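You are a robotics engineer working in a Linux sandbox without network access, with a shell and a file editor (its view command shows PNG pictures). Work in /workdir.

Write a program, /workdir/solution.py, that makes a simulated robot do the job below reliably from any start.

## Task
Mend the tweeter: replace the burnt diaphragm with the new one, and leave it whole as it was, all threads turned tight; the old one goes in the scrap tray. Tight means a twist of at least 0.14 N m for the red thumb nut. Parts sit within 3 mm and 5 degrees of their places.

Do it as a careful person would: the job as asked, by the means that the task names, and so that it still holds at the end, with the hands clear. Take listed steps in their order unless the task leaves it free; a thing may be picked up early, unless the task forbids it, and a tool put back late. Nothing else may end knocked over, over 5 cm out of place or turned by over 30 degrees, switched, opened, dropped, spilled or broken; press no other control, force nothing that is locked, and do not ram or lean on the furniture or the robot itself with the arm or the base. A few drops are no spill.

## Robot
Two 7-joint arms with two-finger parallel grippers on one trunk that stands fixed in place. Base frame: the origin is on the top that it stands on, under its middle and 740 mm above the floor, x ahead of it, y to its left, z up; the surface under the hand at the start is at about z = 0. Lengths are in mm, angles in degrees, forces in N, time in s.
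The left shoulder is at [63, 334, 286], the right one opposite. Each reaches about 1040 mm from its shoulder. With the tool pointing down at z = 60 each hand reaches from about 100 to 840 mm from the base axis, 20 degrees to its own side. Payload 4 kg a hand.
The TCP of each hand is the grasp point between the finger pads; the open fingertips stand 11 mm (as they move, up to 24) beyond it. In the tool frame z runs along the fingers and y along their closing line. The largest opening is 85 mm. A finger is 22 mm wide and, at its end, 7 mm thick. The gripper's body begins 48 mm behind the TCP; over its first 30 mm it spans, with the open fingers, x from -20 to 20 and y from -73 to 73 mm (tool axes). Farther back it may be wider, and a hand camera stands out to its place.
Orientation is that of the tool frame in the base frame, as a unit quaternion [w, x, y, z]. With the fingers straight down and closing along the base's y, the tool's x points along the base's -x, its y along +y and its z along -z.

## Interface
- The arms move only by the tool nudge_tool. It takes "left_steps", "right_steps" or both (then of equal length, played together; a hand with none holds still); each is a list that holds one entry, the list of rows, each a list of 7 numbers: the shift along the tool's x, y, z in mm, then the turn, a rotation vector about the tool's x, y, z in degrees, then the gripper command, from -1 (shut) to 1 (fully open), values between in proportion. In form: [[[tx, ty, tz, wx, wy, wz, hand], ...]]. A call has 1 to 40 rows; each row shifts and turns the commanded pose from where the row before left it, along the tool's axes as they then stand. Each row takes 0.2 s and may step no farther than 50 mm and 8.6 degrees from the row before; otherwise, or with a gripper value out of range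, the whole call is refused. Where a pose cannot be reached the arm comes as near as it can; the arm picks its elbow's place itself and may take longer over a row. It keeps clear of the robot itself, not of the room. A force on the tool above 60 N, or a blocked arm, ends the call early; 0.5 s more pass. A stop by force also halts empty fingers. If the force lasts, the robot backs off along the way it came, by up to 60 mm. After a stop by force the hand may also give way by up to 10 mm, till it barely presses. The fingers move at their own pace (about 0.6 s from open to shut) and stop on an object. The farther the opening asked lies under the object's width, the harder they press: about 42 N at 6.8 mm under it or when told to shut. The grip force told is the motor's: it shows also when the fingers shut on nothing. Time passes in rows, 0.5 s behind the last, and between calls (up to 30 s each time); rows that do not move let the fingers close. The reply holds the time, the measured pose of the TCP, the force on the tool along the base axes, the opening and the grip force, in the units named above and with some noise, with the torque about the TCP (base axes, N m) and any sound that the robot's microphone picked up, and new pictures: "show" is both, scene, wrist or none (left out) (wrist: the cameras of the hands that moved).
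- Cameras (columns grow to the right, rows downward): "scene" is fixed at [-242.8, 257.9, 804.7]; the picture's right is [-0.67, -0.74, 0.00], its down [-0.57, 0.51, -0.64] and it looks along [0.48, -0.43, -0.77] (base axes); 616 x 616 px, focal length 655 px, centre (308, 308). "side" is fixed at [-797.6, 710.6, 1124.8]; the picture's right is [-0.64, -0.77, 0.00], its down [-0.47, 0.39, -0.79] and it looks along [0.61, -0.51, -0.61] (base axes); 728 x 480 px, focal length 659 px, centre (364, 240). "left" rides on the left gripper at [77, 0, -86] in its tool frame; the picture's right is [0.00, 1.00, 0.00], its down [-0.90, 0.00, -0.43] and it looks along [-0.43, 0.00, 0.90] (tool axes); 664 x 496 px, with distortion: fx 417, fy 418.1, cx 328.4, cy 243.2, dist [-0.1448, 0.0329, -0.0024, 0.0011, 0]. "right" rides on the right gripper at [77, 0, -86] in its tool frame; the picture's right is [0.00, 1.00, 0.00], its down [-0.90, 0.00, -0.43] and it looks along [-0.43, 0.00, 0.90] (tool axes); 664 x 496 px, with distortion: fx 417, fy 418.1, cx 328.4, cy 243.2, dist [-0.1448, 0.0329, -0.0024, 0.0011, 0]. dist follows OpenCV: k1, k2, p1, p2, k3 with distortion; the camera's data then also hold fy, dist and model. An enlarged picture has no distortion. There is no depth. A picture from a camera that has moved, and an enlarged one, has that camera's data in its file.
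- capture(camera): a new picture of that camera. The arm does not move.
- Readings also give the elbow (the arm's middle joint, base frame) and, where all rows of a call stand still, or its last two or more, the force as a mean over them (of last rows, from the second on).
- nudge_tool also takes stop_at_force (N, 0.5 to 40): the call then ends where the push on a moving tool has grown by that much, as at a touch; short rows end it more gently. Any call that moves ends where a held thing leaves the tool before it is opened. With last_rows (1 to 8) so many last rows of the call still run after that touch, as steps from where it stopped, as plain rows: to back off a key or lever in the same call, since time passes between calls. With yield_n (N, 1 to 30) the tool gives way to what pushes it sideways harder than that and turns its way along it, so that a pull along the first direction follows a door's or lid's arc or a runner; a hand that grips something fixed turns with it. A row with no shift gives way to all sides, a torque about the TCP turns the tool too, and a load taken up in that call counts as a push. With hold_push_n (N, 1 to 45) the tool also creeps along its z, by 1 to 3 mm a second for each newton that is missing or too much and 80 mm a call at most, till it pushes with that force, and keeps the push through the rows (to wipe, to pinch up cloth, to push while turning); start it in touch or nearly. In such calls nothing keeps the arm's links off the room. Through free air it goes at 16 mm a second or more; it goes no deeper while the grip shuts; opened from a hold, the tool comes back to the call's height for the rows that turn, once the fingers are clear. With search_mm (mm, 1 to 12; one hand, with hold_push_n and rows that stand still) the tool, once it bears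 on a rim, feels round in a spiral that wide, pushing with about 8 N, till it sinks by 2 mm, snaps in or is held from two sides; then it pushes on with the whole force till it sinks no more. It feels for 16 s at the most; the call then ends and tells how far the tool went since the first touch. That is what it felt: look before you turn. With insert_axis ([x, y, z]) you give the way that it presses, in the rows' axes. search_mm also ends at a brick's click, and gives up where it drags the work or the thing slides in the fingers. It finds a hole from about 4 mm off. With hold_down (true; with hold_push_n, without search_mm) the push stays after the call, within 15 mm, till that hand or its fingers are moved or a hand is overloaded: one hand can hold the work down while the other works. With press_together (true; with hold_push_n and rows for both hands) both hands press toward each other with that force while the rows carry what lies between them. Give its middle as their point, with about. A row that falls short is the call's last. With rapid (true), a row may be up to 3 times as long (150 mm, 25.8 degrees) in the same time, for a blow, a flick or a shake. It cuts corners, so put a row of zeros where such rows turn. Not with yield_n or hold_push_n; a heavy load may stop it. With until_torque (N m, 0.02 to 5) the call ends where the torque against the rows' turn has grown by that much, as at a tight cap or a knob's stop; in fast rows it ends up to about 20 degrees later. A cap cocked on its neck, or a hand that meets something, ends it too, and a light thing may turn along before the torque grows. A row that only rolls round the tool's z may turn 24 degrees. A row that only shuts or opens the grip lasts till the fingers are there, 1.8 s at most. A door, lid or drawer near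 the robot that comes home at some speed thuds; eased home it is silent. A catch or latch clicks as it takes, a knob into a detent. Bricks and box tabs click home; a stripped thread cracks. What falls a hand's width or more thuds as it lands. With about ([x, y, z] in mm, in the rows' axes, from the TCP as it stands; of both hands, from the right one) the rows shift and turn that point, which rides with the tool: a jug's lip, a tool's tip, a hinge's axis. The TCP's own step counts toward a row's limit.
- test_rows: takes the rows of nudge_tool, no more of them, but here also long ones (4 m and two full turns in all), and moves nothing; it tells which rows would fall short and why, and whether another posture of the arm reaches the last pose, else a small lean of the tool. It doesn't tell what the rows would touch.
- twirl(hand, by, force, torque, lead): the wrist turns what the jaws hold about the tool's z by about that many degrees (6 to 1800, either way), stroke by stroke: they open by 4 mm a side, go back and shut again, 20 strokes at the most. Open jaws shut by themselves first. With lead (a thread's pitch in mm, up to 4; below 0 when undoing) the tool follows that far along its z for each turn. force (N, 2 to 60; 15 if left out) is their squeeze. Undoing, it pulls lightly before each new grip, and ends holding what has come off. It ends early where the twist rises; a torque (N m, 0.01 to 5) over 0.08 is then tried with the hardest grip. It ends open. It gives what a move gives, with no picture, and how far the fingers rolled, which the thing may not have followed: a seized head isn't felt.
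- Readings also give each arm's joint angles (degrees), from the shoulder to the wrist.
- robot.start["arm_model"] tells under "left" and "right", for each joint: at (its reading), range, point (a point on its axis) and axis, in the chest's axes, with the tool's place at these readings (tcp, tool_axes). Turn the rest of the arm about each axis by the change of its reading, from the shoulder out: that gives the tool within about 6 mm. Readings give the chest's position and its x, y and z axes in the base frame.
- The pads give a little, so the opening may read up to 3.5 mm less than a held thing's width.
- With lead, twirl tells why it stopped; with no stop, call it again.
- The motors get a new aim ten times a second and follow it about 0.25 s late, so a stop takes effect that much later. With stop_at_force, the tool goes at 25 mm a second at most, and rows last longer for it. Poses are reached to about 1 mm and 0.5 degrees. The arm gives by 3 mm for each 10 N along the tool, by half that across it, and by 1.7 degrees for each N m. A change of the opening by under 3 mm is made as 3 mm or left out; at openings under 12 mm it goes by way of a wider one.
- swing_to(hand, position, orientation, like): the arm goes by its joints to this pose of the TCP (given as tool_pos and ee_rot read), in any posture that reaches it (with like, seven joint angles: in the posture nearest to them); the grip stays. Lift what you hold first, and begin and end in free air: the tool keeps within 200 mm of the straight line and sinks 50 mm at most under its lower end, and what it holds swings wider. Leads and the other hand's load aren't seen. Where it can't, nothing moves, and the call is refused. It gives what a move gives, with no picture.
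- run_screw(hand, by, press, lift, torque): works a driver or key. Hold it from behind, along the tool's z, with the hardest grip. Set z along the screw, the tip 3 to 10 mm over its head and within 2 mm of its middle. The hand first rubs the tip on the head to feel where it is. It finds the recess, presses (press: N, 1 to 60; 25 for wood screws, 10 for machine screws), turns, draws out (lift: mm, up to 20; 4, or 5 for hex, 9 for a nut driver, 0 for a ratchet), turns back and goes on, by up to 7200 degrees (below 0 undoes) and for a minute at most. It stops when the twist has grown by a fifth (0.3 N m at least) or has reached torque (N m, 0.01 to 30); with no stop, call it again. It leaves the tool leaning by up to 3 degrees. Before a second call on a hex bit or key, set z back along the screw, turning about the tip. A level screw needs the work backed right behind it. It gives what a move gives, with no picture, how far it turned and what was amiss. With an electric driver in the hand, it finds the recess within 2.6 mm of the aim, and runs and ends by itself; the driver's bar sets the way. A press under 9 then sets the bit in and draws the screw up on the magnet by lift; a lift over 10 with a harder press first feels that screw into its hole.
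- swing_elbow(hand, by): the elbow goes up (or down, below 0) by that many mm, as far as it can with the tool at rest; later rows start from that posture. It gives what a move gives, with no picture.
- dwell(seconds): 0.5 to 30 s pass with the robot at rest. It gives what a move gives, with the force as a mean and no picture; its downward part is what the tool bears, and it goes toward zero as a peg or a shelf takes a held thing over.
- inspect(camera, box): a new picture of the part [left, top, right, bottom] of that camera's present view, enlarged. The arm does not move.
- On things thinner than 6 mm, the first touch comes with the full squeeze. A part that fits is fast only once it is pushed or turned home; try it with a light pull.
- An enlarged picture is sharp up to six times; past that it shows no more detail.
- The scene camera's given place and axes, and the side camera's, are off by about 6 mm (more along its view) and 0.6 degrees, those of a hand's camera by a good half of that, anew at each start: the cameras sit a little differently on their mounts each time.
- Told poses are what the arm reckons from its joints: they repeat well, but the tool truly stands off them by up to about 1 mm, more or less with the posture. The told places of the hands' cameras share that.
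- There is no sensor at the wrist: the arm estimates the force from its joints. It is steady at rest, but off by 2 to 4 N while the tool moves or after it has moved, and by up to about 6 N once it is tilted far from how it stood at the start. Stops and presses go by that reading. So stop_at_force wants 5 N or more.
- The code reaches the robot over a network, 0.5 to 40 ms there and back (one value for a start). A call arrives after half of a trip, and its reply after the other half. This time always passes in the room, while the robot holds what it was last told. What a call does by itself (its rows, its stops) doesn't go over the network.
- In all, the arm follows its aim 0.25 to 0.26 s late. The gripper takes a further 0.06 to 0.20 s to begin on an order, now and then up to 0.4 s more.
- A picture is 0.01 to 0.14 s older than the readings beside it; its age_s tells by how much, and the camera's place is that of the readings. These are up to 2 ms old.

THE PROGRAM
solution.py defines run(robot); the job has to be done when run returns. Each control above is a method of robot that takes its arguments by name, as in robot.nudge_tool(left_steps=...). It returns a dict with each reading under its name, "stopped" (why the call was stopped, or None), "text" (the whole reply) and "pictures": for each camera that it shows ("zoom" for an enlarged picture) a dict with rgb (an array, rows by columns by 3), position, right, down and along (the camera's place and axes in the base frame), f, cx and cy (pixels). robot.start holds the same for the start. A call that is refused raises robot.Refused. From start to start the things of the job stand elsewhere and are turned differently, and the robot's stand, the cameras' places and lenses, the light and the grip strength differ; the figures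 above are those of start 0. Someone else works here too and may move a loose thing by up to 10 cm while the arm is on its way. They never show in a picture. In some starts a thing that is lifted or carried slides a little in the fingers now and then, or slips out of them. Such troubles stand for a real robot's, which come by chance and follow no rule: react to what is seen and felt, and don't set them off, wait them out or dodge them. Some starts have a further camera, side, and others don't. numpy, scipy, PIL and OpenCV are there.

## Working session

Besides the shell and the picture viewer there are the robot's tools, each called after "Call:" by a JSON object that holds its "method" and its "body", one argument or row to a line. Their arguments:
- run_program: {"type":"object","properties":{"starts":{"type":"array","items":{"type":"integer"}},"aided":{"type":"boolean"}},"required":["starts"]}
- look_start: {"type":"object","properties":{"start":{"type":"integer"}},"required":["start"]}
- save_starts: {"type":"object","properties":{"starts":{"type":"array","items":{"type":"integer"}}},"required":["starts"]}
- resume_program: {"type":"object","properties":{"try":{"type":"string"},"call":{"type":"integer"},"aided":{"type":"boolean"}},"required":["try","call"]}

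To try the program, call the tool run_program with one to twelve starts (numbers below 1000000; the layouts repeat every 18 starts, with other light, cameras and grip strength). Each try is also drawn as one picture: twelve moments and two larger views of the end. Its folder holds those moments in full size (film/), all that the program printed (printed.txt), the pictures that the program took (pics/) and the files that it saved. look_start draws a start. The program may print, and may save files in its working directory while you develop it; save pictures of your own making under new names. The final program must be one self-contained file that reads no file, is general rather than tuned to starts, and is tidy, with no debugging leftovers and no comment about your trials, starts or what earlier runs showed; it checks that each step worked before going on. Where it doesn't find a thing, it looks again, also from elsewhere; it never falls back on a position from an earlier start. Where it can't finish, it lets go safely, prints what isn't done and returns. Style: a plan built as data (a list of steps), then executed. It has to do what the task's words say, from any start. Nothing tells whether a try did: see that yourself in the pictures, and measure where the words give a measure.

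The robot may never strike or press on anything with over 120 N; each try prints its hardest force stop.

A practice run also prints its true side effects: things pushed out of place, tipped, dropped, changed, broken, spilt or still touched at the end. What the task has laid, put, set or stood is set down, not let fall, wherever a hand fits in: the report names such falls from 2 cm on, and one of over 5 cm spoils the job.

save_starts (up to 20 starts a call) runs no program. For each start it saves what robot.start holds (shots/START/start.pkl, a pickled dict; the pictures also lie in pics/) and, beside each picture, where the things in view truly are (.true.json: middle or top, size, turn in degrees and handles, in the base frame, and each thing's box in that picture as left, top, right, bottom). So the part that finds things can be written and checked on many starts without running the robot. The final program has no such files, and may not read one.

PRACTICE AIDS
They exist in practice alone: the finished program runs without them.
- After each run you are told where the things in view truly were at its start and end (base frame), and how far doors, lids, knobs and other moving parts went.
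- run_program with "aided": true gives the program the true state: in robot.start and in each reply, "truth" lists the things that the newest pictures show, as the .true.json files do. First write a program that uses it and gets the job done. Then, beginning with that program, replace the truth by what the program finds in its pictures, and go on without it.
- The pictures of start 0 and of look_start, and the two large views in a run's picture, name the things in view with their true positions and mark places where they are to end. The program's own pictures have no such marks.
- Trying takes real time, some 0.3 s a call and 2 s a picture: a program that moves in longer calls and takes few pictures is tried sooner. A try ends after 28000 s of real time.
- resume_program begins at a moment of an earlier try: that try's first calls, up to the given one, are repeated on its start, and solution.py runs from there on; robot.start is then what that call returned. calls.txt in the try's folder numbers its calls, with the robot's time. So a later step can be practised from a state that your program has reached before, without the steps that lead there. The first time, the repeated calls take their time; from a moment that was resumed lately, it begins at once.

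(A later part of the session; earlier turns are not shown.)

```bash
cd /workdir; sed -n 1,620p solution.py
```

```text
"""Mend the tweeter: swap its burnt diaphragm for the new one and screw it together again.

Lengths are in mm, angles in degrees. A pose is a 4 x 4 matrix in the base frame; a part's own frame has
its origin in the middle of its underside and z along its axis.
"""
import contextlib
import itertools
import math
from collections import Counter, namedtuple
from dataclasses import dataclass

import cv2
import numpy as np
from scipy.optimize import least_squares
from scipy.spatial.transform import Rotation


class Trouble(Exception):
    """A step did not work out."""
    weight = 1  # how many of the step's attempts this uses up


class OutOfReach(Trouble):
    """The arm has no way to get there."""


class Missing(Trouble):
    """A search all over the table has not turned the thing up."""
    weight = 3


# ---------------------------------------------------------------- geometry

UP = np.array([0.0, 0.0, 1.0])


def turn(vector):
    return Rotation.from_rotvec(np.asarray(vector, float), degrees=True).as_matrix()


def pose(position=(0, 0, 0), axes=np.eye(3)):
    matrix = np.eye(4)
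    matrix[:3, :3], matrix[:3, 3] = axes, position
    return matrix


def upright(x, y, z=0.0, yaw=0.0):
    return pose((x, y, z), turn(UP * yaw))


def shifted(matrix, by):
    return pose(matrix[:3, 3] + by, matrix[:3, :3])


def inverse(matrix):
    return pose(-matrix[:3, :3].T @ matrix[:3, 3], matrix[:3, :3].T)


def apply(matrix, points):
    return np.asarray(points, float) @ matrix[:3, :3].T + matrix[:3, 3]


def unit(vector):
    return vector / (np.linalg.norm(vector, axis=-1, keepdims=True) + 1e-12)


def wrap(angle, period=360.0):
    return (angle + period / 2) % period - period / 2


def bearing(vector):
    return math.degrees(math.atan2(vector[1], vector[0]))


def heading(angle):
    return np.array([math.cos(math.radians(angle)), math.sin(math.radians(angle)), 0.0])


def between(a, b):
    """The angle between two vectors."""
    return math.degrees(math.atan2(np.linalg.norm(np.cross(a, b)), a @ b))


def apart(a, b):
    """The horizontal distance between two poses."""
    return float(np.linalg.norm(a[:2, 3] - b[:2, 3]))


def tilt_vector(axis):
    """The shortest turn that takes the vertical to the given axis."""
    hinge = np.cross(UP, axis)
    angle = math.degrees(math.atan2(np.linalg.norm(hinge), axis[2]))
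    return angle * (unit(hinge) if np.linalg.norm(hinge) > 1e-9 else heading(0))


def tilt(matrix):
    return float(np.linalg.norm(tilt_vector(matrix[:3, 2])))


def yaw_of(matrix):
    return bearing(turn(-tilt_vector(matrix[:3, 2])) @ matrix[:3, 0])


def levelled(matrix, z):
    return upright(*matrix[:2, 3], z, yaw_of(matrix))


# ---------------------------------------------------------------- the parts

STUD_RADIUS = 49.0
STUD_TIP = 86.0
PLATE = 56.0


class Shape:
    """A solid made of columns; each is its x offset and its layers (bottom, top, inner radius, outer radius)."""

    def __init__(self, colour, *columns):
        self.colour, self.columns = colour, columns
        self.layers = np.array([(x, *layer) for x, layers in columns for layer in layers], float)
        self.height = self.layers[:, 2].max()
        self.radius = (abs(self.layers[:, 0]) + self.layers[:, 4]).max()
        self.round = not self.layers[:, 0].any()
        corners = Counter((x, z, r) for x, z0, z1, r0, r1 in self.layers for z in (z0, z1) for r in (r0, r1) if r)
        points, tangents = [], []
        for x, z, r in (corner for corner, count in corners.items() if count % 2):
            angles = np.linspace(0, 2 * np.pi, int(np.clip(4 * r, 24, 100)), endpoint=False)
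            points.append(np.c_[x + r * np.cos(angles), r * np.sin(angles), np.full_like(angles, z)])
            tangents.append(np.c_[-np.sin(angles), np.cos(angles), np.zeros_like(angles)])
        self.rims, self.rim_tangents = np.vstack(points), np.vstack(tangents)

    def columns_at(self, x, z):
        return [(x + dx, [(z + z0, z + z1, *radii) for z0, z1, *radii in layers]) for dx, layers in self.columns]

    def contains(self, points, depth):
        """Which of the points, in its own frame, lie at least that deep in this solid."""
        x, z0, z1, inner, outer = self.layers.T[:, :, None]
        radii = np.hypot(points[:, 0] - x, points[:, 1])
        return ((points[:, 2] > z0) & (points[:, 2] < z1 - depth)
                & (radii < outer - depth) & ((radii > inner + depth) | (inner == 0))).any(0)

    def hides(self, points, eye):
        """Which of the points lie behind this solid as seen from the eye; all in its own frame."""
        rays = eye - points
        rays[abs(rays[:, 2]) < 1e-6, 2] = 1e-6
        hidden = np.zeros(len(points), bool)
        for x, z0, z1, inner, outer in self.layers:
            ends = np.sort((np.array([[z0 + 0.05], [z1 - 0.05]]) - points[:, 2]) / rays[:, 2], axis=0).clip(0, 1)
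            start, way = points[:, :2] - (x, 0), rays[:, :2]
            nearest = np.clip(-(start * way).sum(1) / ((way * way).sum(1) + 1e-9), *ends)
            radii = [np.linalg.norm(start + way * at[:, None], axis=1) for at in (nearest, *ends)]
            hidden |= (ends[1] > ends[0]) & (radii[0] < outer - 0.05) & (np.maximum(*radii[1:]) > inner + 0.05)
        return hidden

    def outline(self, eye):
        """Points on the edges that show from the eye, and the edges' directions there."""
        points, tangents = [self.rims], [self.rim_tangents]
        for x, z0, z1, _, outer in self.layers:
            sight = eye[:2] - (x, 0)
            if np.linalg.norm(sight) > outer:
                spread = math.degrees(math.acos(outer / np.linalg.norm(sight)))
                heights = np.arange(z0 + 0.75, z1, 1.5)[:, None] * UP
                for side in (-spread, spread):
                    points.append((x, 0, 0) + outer * heading(bearing(sight) + side) + heights)
                    tangents.append(np.tile(UP, (len(heights), 1)))
        points, tangents = np.vstack(points), np.vstack(tangents)
        shown = ~self.hides(points, eye)
        return points[shown], tangents[shown]


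EAR = [(0, 22, 3.5, 10.5)]
STUD = [(PLATE, STUD_TIP - 2, 0, 3), (STUD_TIP - 2, STUD_TIP, 0, 1.9)]
STUDS = [(STUD_RADIUS, STUD), (-STUD_RADIUS, STUD)]
FRAME = [(0, 7, 21, 22), (7, 13.3, 0, 25), (13.3, 17, 21, 25)]

NUT = Shape("red", (0, [(0, 3, 3.3, 7), (3, 13, 3.3, 10.7)]))
RING = Shape("yellow", (0, [(0, 5, 25.5, 29), (5, 11, 18, 29)]))
NEW_DIAPHRAGM = Shape("blue or copper", (0, FRAME + [(13.3, 13.6, 0, 19.1)]))
OLD_DIAPHRAGM = Shape("dark", (0, FRAME))
COVER = Shape("grey", (0, [(0, 21, 0, 40), (21, 37, 0, 12.6)]), (STUD_RADIUS, EAR), (-STUD_RADIUS, EAR))
MAGNET = Shape("any", (0, [(8, 50, 0, 61), (50, 55.5, 24.5, 60)]), *STUDS)
POLE = Shape("any", (0, [(50, 55.5, 24.5, 60)]), (0, [(50, 55.6, 0, 20.6)]))

DIAPHRAGM_SEAT, RING_SEAT, COVER_SEAT, NUT_SEAT = 49.0, 61.0, 56.0, 78.0
NUT_PAIR = Shape("red", *NUT.columns_at(STUD_RADIUS, NUT_SEAT), *NUT.columns_at(-STUD_RADIUS, NUT_SEAT))


@dataclass(eq=False)
class Part:
    name: str
    shape: Shape
    width: float  # across the jaws
    grip_height: float  # of the fingertips over its underside
    seat: tuple  # x and z in the tweeter's frame
    mate: Shape  # what it goes onto, in the tweeter's frame
    engagement: float  # how far it must rise from its seat to be free
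    match: float  # the least share of its edges that a picture of it shows
    seated: bool = True
    lost: bool = False  # its pose is only a hint of where to look
    doubted: bool = False  # it has been missed in its seat once
    attempted: bool = False  # putting it on has been begun
    balked: tuple = ()  # the tool's axes at which the fingers did not get down to it where it lies
    pose: np.ndarray = None

    @property
    def heights(self):
        return apply(self.pose, self.shape.rims)[:, 2]

    @property
    def middle(self):
        return apply(self.pose, UP * self.shape.height / 2)


def make_nut(name, x):
    mate = Shape("any", (x, [(COVER_SEAT, NUT_SEAT, *EAR[0][2:])]), (x, STUD))
    return Part(name, NUT, 22, 4, (x, NUT_SEAT), mate, 8, 0.6)


def make_parts():
    in_place = Shape("blue", *NEW_DIAPHRAGM.columns_at(0, DIAPHRAGM_SEAT))
    top_plate = Shape("any", (0, [(50, 55.5, 0, 60)]), *STUDS)
    return {part.name: part for part in (
        make_nut("first nut", STUD_RADIUS),
        make_nut("second nut", -STUD_RADIUS),
        Part("cover", COVER, 26, 27, (0, COVER_SEAT), top_plate, 30, 0.52),
        Part("clamp ring", RING, 58, 2.2, (0, RING_SEAT), in_place, 7, 0.6),
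        Part("burnt diaphragm", OLD_DIAPHRAGM, 50, 9.7, (0, DIAPHRAGM_SEAT), POLE, 11, 0.4),
        Part("new diaphragm", NEW_DIAPHRAGM, 50, 9.7, (0, DIAPHRAGM_SEAT), POLE, 11, 0.55, False, True),
    )}


# ---------------------------------------------------------------- pictures

class View:
    """A picture with its camera; fix corrects the camera's told place and axes, gains its colours."""

    def __init__(self, picture, fix=np.zeros(6), gains=np.ones(3)):
        self.picture = picture
        told = Rotation.from_matrix(np.array([picture[k] for k in ("right", "down", "along")], float).T).as_matrix()
        self.eye = np.asarray(picture["position"], float) + told @ fix[:3]
        self.axes = told @ turn(fix[3:])
        self.rgb = np.asarray(picture["rgb"], np.float32) / 255 * gains.astype(np.float32)
        self.size = np.array(self.rgb.shape[1::-1])
        self.cache = {}

    def project(self, points):
        picture = self.picture
        local = (np.asarray(points, float) - self.eye) @ self.axes
        depth = np.maximum(local[..., 2], 1e-3)
        x, y = np.clip(local[..., 0] / depth, -1.5, 1.5), np.clip(local[..., 1] / depth, -1.5, 1.5)
        if picture.get("dist") is not None:
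            k1, k2, p1, p2, k3 = picture["dist"]
            r2 = x * x + y * y
            radial = 1 + r2 * (k1 + r2 * (k2 + r2 * k3))
            x, y = (x * radial + 2 * p1 * x * y + p2 * (r2 + 2 * x * x),
                    y * radial + 2 * p2 * x * y + p1 * (r2 + 2 * y * y))
        fy = picture.get("fy") or picture["f"]
        return np.stack([picture["cx"] + picture["f"] * x, picture["cy"] + fy * y], -1) - 0.5

    def inside(self, pixels, margin=0):
        return ((pixels >= margin) & (pixels <= self.size - 1 - margin)).all(-1)

    def scale(self, point):
        """Pixels for each mm at that point."""
        return self.picture["f"] / max((point - self.eye) @ self.axes[:, 2], 1.0)

    def mask(self, colour):
        if " or " in colour:
            return np.maximum(*map(self.mask, colour.split(" or ")))
        if colour not in self.cache:
            hue, saturation, value = cv2.split(cv2.cvtColor(cv2.GaussianBlur(self.rgb, (0, 0), 0.7), cv2.COLOR_RGB2HSV))
            middle, spread, palest, fullest, darkest, brightest = COLOURS[colour]
            self.cache[colour] = ((abs(wrap(hue - middle)) <= spread) & (saturation >= palest) & (saturation <= fullest)
                                  & (value >= darkest) & (value <= brightest)).astype(np.float32)
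        return self.cache[colour]

    def gradients(self):
        """The picture's slopes along its columns and rows, in Lab colours."""
        if "gradients" not in self.cache:
            lab = cv2.GaussianBlur(cv2.cvtColor(self.rgb.clip(0, 1), cv2.COLOR_RGB2Lab), (0, 0), 1.0)
            self.cache["gradients"] = [cv2.Scharr(lab, -1, *order, scale=1 / 32) for order in ((1, 0), (0, 1))]
        return self.cache["gradients"]

    def edge_strength(self, pixels, normals, colour):
        """How strong an edge runs through each pixel, across its normal and next to the given colour."""
        if ("near", colour) not in self.cache:
            self.cache["near", colour] = cv2.GaussianBlur(cv2.dilate(self.mask(colour), np.ones((7, 7))), (0, 0), 1.0)
        by_column, by_row = (sample(slope, pixels) for slope in self.gradients())
        across = np.linalg.norm(by_column * normals[..., :1] + by_row * normals[..., 1:], axis=-1)
        along = np.linalg.norm(by_row * normals[..., :1] - by_column * normals[..., 1:], axis=-1)
        return np.maximum(across - along, 0) * sample(self.cache["near", colour], pixels)


# Hue and its spread, least and most saturation, least and most brightness, with the table's colour made WOOD.
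WOOD = np.array([0.76, 0.655, 0.53])
COLOURS = {
    "any": (0, 180, 0, 1, 0, 99),
    "table": (32, 9, 0.21, 0.5, 0.42, 99),
    "red": (1, 13, 0.32, 1, 0.12, 99),
    "yellow": (46, 8, 0.45, 1, 0.25, 99),
    "blue": (216, 18, 0.28, 1, 0.1, 99),
    "copper": (21, 7, 0.62, 1, 0.25, 99),
    "slate": (200, 40, 0.03, 0.28, 0.3, 99),
    "grey": (0, 180, 0, 0.15, 0.25, 99),
    "dark": (0, 180, 0, 0.6, 0, 0.36),
}


def sample(image, pixels):
    pixels = np.asarray(pixels, np.float32)
    return cv2.remap(image, pixels[..., 0], pixels[..., 1], cv2.INTER_LINEAR, borderValue=0)


# ---------------------------------------------------------------- fitting a shape to its edges

EDGE = 1.2
WIDE_REACHES = (2.5, 1.8, 1.2, 0.8, 0.5)


def shown_edges(shape, place, view, others):
    """The shape's edge points that the view shows past the other (shape, pose) pairs, with their normals."""
    points, tangents = shape.outline(apply(inverse(place), view.eye))
    world = apply(place, points)
    pixels = view.project(world)
    shown = view.inside(pixels, 3)
    for other, other_place in others:
        back = inverse(other_place)
        shown &= ~other.hides(apply(back, world), apply(back, view.eye))
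    along = unit(view.project(apply(place, points + 0.1 * tangents)) - pixels)
    return points[shown], np.c_[-along[:, 1], along[:, 0]][shown]


def sweep(shape, place, views, shifts, yaws=(0,), others=()):
    """The pose, among the given shifts and turns about the part's axis, whose edges match the pictures best."""
    best, best_score = place, -1.0
    for yaw in sorted(yaws, key=abs):
        trial = place @ upright(0, 0, 0, yaw)
        scores = np.zeros(len(shifts))
        for view in views:
            points, normals = shown_edges(shape, trial, view, others)
            if len(points) >= 10:
                pixels = view.project(apply(trial, points)[None] + shifts[:, None])
                strength = view.edge_strength(pixels, normals[None], shape.colour)
                scores += (strength / (strength + 2 * EDGE)).mean(1)
        if scores.max() > best_score + 1e-3:
            best, best_score = shifted(trial, shifts[scores.argmax()]), scores.max()
    return best


def grid(reach, step, u=(1, 0, 0), v=(0, 1, 0)):
    a, b = (k.reshape(-1, 1) for k in np.meshgrid(*[np.arange(-reach, reach + step / 2, step)] * 2))
    return (a * u + b * v)[np.hypot(a, b)[:, 0] <= reach + step / 2]


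def layered(shifts, direction, depths):
    return np.vstack([shifts + depth * direction for depth in depths])


def refine(shape, place, views, slack, frame=np.eye(3), others=(), reaches=(1.6, 1.0, 0.6, 0.4)):
    """Pull the shape onto the nearest edges. slack tells how far it may shift along and turn about the frame's axes.

    Returns the pose and the share of its edges that were found where it puts them.
    """
    slack = np.maximum(slack, 1e-3)
    middle = apply(place, UP * shape.height / 2)

    def moved(change):
        spin = turn(frame @ change[3:])
        return pose(middle + frame @ change[:3] + spin @ (place[:3, 3] - middle), spin @ place[:3, :3])

    change, found = np.zeros(6), []
    for reach in reaches:
        rows, misses, weights, found = [], [], [], []
        for view in views:
            points, normals = shown_edges(shape, moved(change), view, others)
            if len(points) < 10:
                continue
            scale = view.scale(middle)
            pixels = view.project(apply(moved(change), points))
            offsets = np.linspace(-1, 1, 25) * max(1.5 * reach * scale, 2.0)
            strength = view.edge_strength(pixels[:, None] + offsets[:, None] * normals[:, None], normals[:, None],
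                                          shape.colour)
            before, here, after = strength[:, :-2], strength[:, 1:-1], strength[:, 2:]
            peaks = np.where((here >= before) & (here > after), here / (here + 2 * EDGE), 0)
            index = np.arange(len(points)), (peaks * np.exp(-(offsets[1:-1] / offsets[-1]) ** 2)).argmax(1)
            bend = np.minimum(before[index] - 2 * here[index] + after[index], -1e-6)
            offset = offsets[1:-1][index[1]] + (offsets[1] - offsets[0]) * (before[index] - after[index]) / (2 * bend)
            clear = (peaks[index] > 0) & (here[index] > EDGE / 2)
            rows.append(np.array([((view.project(apply(moved(change + step), points)) - pixels) * normals).sum(1)
                                  for step in 0.1 * np.eye(6)]).T / (0.1 * scale))
            misses.append(np.where(clear, offset / scale, 0))
            weights.append(clear * peaks[index])
            found.append(clear & (abs(offset) < max(0.45 * scale, 1.0)))
        if not rows:
            return place, 0.0
        rows, misses, weights = np.vstack(rows), np.concatenate(misses), np.concatenate(weights)
        step = np.zeros(6)
        for _ in range(6):
            robust = weights / (1 + ((misses - rows @ step) / (0.5 * reach)) ** 2) ** 2
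            step = np.linalg.solve(rows.T @ (rows * robust[:, None]) + np.diag(slack ** -2.0),
                                   rows.T @ (robust * misses) - change / slack ** 2)
        change = change + step
    return moved(change), float(np.concatenate(found).mean())


def blob_middle(shape, near, views, twins):
    """Where near that point the views agree on a patch of the shape's colour and size, away from its twins."""
    points = layered(grid(24, 2) + (*near[:2], 0), UP, np.arange(4, 105, 2))
    scores = np.ones(len(points))
    for twin in twins:
        scores *= np.linalg.norm(points - twin, axis=1) > 1.5 * shape.radius
    for view in views:
        size = shape.layers[shape.layers[:, 0] == 0, 4].max() * view.scale(near) / 4
        small = cv2.resize(view.mask(shape.colour), None, fx=0.25, fy=0.25, interpolation=cv2.INTER_AREA)
        disc = cv2.getStructuringElement(cv2.MORPH_ELLIPSE, (2 * int(0.9 * size) + 1,) * 2)
        filled = cv2.morphologyEx(small, cv2.MORPH_CLOSE, disc, borderValue=0)
        patch = cv2.GaussianBlur(filled, (0, 0), 0.7 * size) - cv2.GaussianBlur(filled, (0, 0), 1.4 * size)
        scores *= np.maximum(sample(patch, (view.project(points)[:, None] - 1.5) / 4)[:, 0], 0)
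    return points[scores.argmax()]


def shown_share(shape, place, views, others):
    """How many of the shape's edge points the views show, and what share of them the other things leave in sight."""
    shown, whole = (sum(len(shown_edges(shape, place, view, solids)[0]) for view in views) for solids in (others, ()))
    return shown, shown / max(whole, 1)


def has_room(shape, place, others):
    """Whether the shape can lie there without reaching into the table or into the other things."""
    rims = apply(place, shape.rims)
    return rims[:, 2].min() > -3 and not any(
        other.contains(apply(inverse(other_place), rims), 2.5).mean() > 0.02 for other, other_place in others)


def fit_lying(shape, near, seat, views, others):
    """The pose of a part that rests near that point: in its seat, upright, leaning, on its side or upside down."""
    centre, body = UP * shape.height / 2, Shape(shape.colour, shape.columns[0])
    twins = [apply(place, centre) for other, place in others if other is shape]
    blob, flat = blob_middle(shape, near, views, twins), np.array([*near[:2], 4 + shape.height / 2])
    guesses = [(flat, 0, 1, 12), (flat, 180, 1, 12)] + [(blob, slant, count, 6) for slant, count in (
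        (0, 1), (15, 6), (32, 8), (60, 10), (90, 12), (148, 8), (165, 6), (180, 1))]
    if np.linalg.norm(near[:2] - seat[:2, 3]) < MAGNET.radius + 10:
        atop = np.array([*near[:2], PLATE + 10 + shape.height / 2])
        guesses.append((apply(seat, centre), 0, 1, 6))
        guesses += [(atop, slant, count, 15) for slant, count in ((0, 1), (10, 6), (20, 10), (180, 1))]
    step = max(1.5, body.radius / 20)
    best, best_match, best_merit = seat, 0.0, -math.inf
    for middle, slant, count, reach in guesses:
        shifts = layered(grid(reach * step, step), UP, np.arange(-5, 6) * step)
        for direction in np.arange(count) * 360 / count:
            axes = turn(heading(direction) * slant)
            place = sweep(body, pose(middle - axes @ centre, axes), views, shifts, others=others)
            place, match = refine(body, place, views, (4, 4, 4, 12, 12, 0), axes, others, WIDE_REACHES)
            if not shape.round and match > 0.25:
                place = sweep(shape, place, views, np.zeros((1, 3)), range(-90, 90, 3), others)
                place, match = refine(shape, place, views, (4, 4, 4, 8, 8, 8), axes, others, WIDE_REACHES)
            shown, in_sight = shown_share(shape, place, views, others)
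            merit = shown * (match - 0.3 - 0.003 * min(tilt(place), 15))
            if merit > best_merit and in_sight > 0.35 and has_room(shape, place, others) and all(
                    np.linalg.norm(apply(place, centre) - twin) > shape.height for twin in twins):
                best, best_match, best_merit = place, match, merit
    return best, best_match


def fit_held(shape, place, view, frame):
    """The pose of a part between the fingers of a tool with these axes; it may have slid along them or swung."""
    spin, yaws = (0, (0,)) if shape.round else (3, range(-9, 10, 3))
    along, across, centre = frame[:, 0], frame[:, 1], UP * shape.height / 2
    slid = sweep(shape, place, [view], layered(np.arange(-9, 9.1, 0.5)[:, None] * along, across, (-1, 0, 1)), yaws)
    fits = [(*refine(shape, start, [view], (3, 1, 0.1, 0.1, 0.1, spin), frame), doubt)
            for start, doubt in ((place, 0.0), (slid, 0.02))]
    shifts = layered(grid(9, 0.9, along, frame[:, 2]), across, (-1.2, 0, 1.2))
    for pitch in range(-24, 25, 8):
        axes = turn(across * pitch) @ place[:3, :3]
        start = sweep(shape, pose(apply(place, centre) - axes @ centre, axes), [view], shifts, yaws)
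        fits.append((*refine(shape, start, [view], (4, 2, 4, 5, 6, spin), frame, reaches=WIDE_REACHES), 0.08))
    return max(fits, key=lambda fit: fit[1] - fit[2])[:2]


def calibrate(sightings):
    """The fix of a hand camera that makes its sightings (view, pose) of the nut pair agree, and the tweeter's pose."""
    nuts = np.array([(side * STUD_RADIUS, 0, NUT_SEAT + NUT.height) for side in (1, -1)])
    seen = [(apply(place, nuts) - view.eye) @ view.axes for view, place in sightings]
    told = [View(view.picture) for view, _ in sightings]

    def misses(guess):
        fix, world = guess[:6], apply(upright(guess[6], guess[7], 0, guess[8]), nuts)
        errors = [(((world - view.eye) @ view.axes - fix[:3]) @ turn(fix[3:]) - local) / (0.3, 0.3, 0.7)
                  for view, local in zip(told, seen)]
        return np.concatenate([np.ravel(errors), fix / (3, 3, 5, 0.35, 0.35, 0.35)])

    last = sightings[-1][1]
    result = least_squares(misses, [0] * 6 + [*last[:2, 3], yaw_of(last)])
    return result.x[:6], upright(*result.x[6:8], 0, result.x[8]), float(abs(result.fun[:-6]).max())


# ---------------------------------------------------------------- spotting things by their colours

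CELL = 3.0
CELLS = np.stack(np.meshgrid(np.arange(-120, 1000, CELL), np.arange(-800, 800, CELL), indexing="ij"), -1)
TRAY_SIZE = np.array([150.0, 120.0, 30.0])


def cell_of(point):
    index = np.rint((np.asarray(point)[..., :2] - CELLS[0, 0]) / CELL).astype(int)
    index = index.clip(0, np.array(CELLS.shape[:2]) - 1)
    return index[..., 0], index[..., 1]


def within(point, radius):
    return np.linalg.norm(CELLS - point[:2], axis=-1) <= radius


def from_above(view, colour, z):
    """Where the view shows that colour, mapped onto the level z."""
    if ("level", z) not in view.cache:
        view.cache["level", z] = view.project(np.dstack([CELLS, np.full(CELLS.shape[:2], z)])).astype(np.float32)
    return sample(view.mask(colour), view.cache["level", z])


def white_balance(picture):
    """The gains that give the table top, the commonest warm colour ahead of the robot, the colour WOOD."""
    view = View(picture)
    ahead = CELLS[(abs(CELLS[..., 0] - 350) < 300) & (abs(CELLS[..., 1]) < 400)]
    pixels = view.project(np.c_[ahead, np.zeros(len(ahead))])
    columns, rows = np.rint(pixels[view.inside(pixels)]).astype(int).T
    colours = view.rgb[rows, columns]
    red, green, blue = colours.T
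    warm = colours[(red > 0.3) & (green < red) & (blue < green) & (blue < 0.82 * red) & (green > 0.66 * red)]
    if len(warm) < 300:
        return np.ones(3)
    return WOOD / np.median(warm[warm[:, 0] >= np.percentile(warm[:, 0], 30)], axis=0)


def share(image, kernel):
    kernel = np.asarray(kernel, np.float32)
    return cv2.filter2D(image, -1, kernel / kernel.sum(), borderType=cv2.BORDER_CONSTANT)


def offsets_to(reach):
    steps = np.arange(-math.ceil(reach / CELL), math.ceil(reach / CELL) + 1) * CELL
    return np.stack(np.meshgrid(steps, steps, indexing="ij"), -1)


def band(inner, outer, middle=(0, 0)):
    radii = np.linalg.norm(offsets_to(outer + np.linalg.norm(middle)) - middle, axis=-1)
    return (radii >= inner) & (radii <= outer)


def box(size, yaw):
    local = offsets_to(np.hypot(*size[:2]) / 2 + 25) @ turn(UP * yaw)[:2, :2]
    return (abs(local) - size[:2] / 2).max(-1)


def best_places(scores, z, yaws=(0,), count=5, least=0.0):
    """The (score, pose) pairs at the highest peaks of a stack of maps, one map for each yaw."""
    scores = np.reshape(scores, (len(yaws), *CELLS.shape[:2]))
    top, found = scores.max(0), []
    while len(found) < count and top.max() > least:
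        index = np.unravel_index(top.argmax(), top.shape)
        found.append((float(top[index]), upright(*CELLS[index], z, yaws[scores[:, index[0], index[1]].argmax()])))
        top[within(CELLS[index], 20)] = 0
    return found


def surroundings(view, radius, known=False):
    """How much of what lies round each place is table, board or known ground rather than, say, printed paper."""
    ground = np.maximum(from_above(view, "table", 0), from_above(view, "slate", 0))
    return share(np.maximum(ground, np.float32(known)), band(radius + 10, radius + 45))


def spot_tweeter(view):
    red = share(from_above(view, "red", 88), band(0, 7))
    body = share(from_above(view, "grey", 78), band(0, 33)) * surroundings(view, 61)
    yaws = np.arange(0, 180, 6)
    scores = []
    for yaw in yaws:
        dx, dy = np.rint(heading(yaw)[:2] * STUD_RADIUS / CELL).astype(int)
        scores.append(body * np.minimum(np.roll(red, (dx, dy), (0, 1)), np.roll(red, (-dx, -dy), (0, 1))))
    return best_places(scores, 0, yaws, least=0.1)


def spot_tray(view):
    evidence = from_above(view, "red", 28) - from_above(view, "table", 28)
    yaws = np.arange(0, 180, 4)
    edges = [box(TRAY_SIZE, yaw) for yaw in yaws]
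    scores = [share(evidence, edge <= 0) - 0.5 * share(evidence, (edge > 0) & (edge < 20)) for edge in edges]
    return best_places(scores, 0, yaws, count=1, least=0.55)


def spot_magnet(view):
    table = from_above(view, "table", 50)
    scores = (1 - share(table, band(0, 55))) * share(np.maximum(table, from_above(view, "slate", 50)), band(66, 85))
    return best_places(scores * (1 - share(from_above(view, "red", 50), band(0, 55))), 0, least=0.35)


def spot_part(view, shape, z, ground):
    """Where a part of that shape may lie, either way up, with its underside at z."""
    outer = shape.layers[shape.layers[:, 0] == 0, 4].max()
    inner = {RING: 21, NEW_DIAPHRAGM: 20}.get(shape, 0)
    colour = from_above(view, shape.colour, z + min(0.85 * shape.height, 22))
    scores = share(cv2.dilate(colour, np.ones((2, 2))), band(inner, outer)) - share(colour, band(outer + 8, outer + 17))
    return best_places(scores * np.interp(surroundings(view, outer, ground), (0.35, 0.7), (0, 1)), z, least=0.25)


# ---------------------------------------------------------------- the arms

UPPER_ARM, FOREARM, WRIST = 420.8, 314.4, 309.5
WIDEST = 85.0
DOWN = np.diag([1.0, -1.0, -1.0])


def tool_axes(azimuth, lean=0.0, up=UP):
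    """Fingers against up, the camera on the side of the azimuth; a lean above 0 raises the camera."""
    return turn(tilt_vector(up)) @ turn(UP * azimuth) @ DOWN @ turn((0, lean, 0))


def azimuth_of(tool):
    return yaw_of(tool @ pose(axes=DOWN))
```

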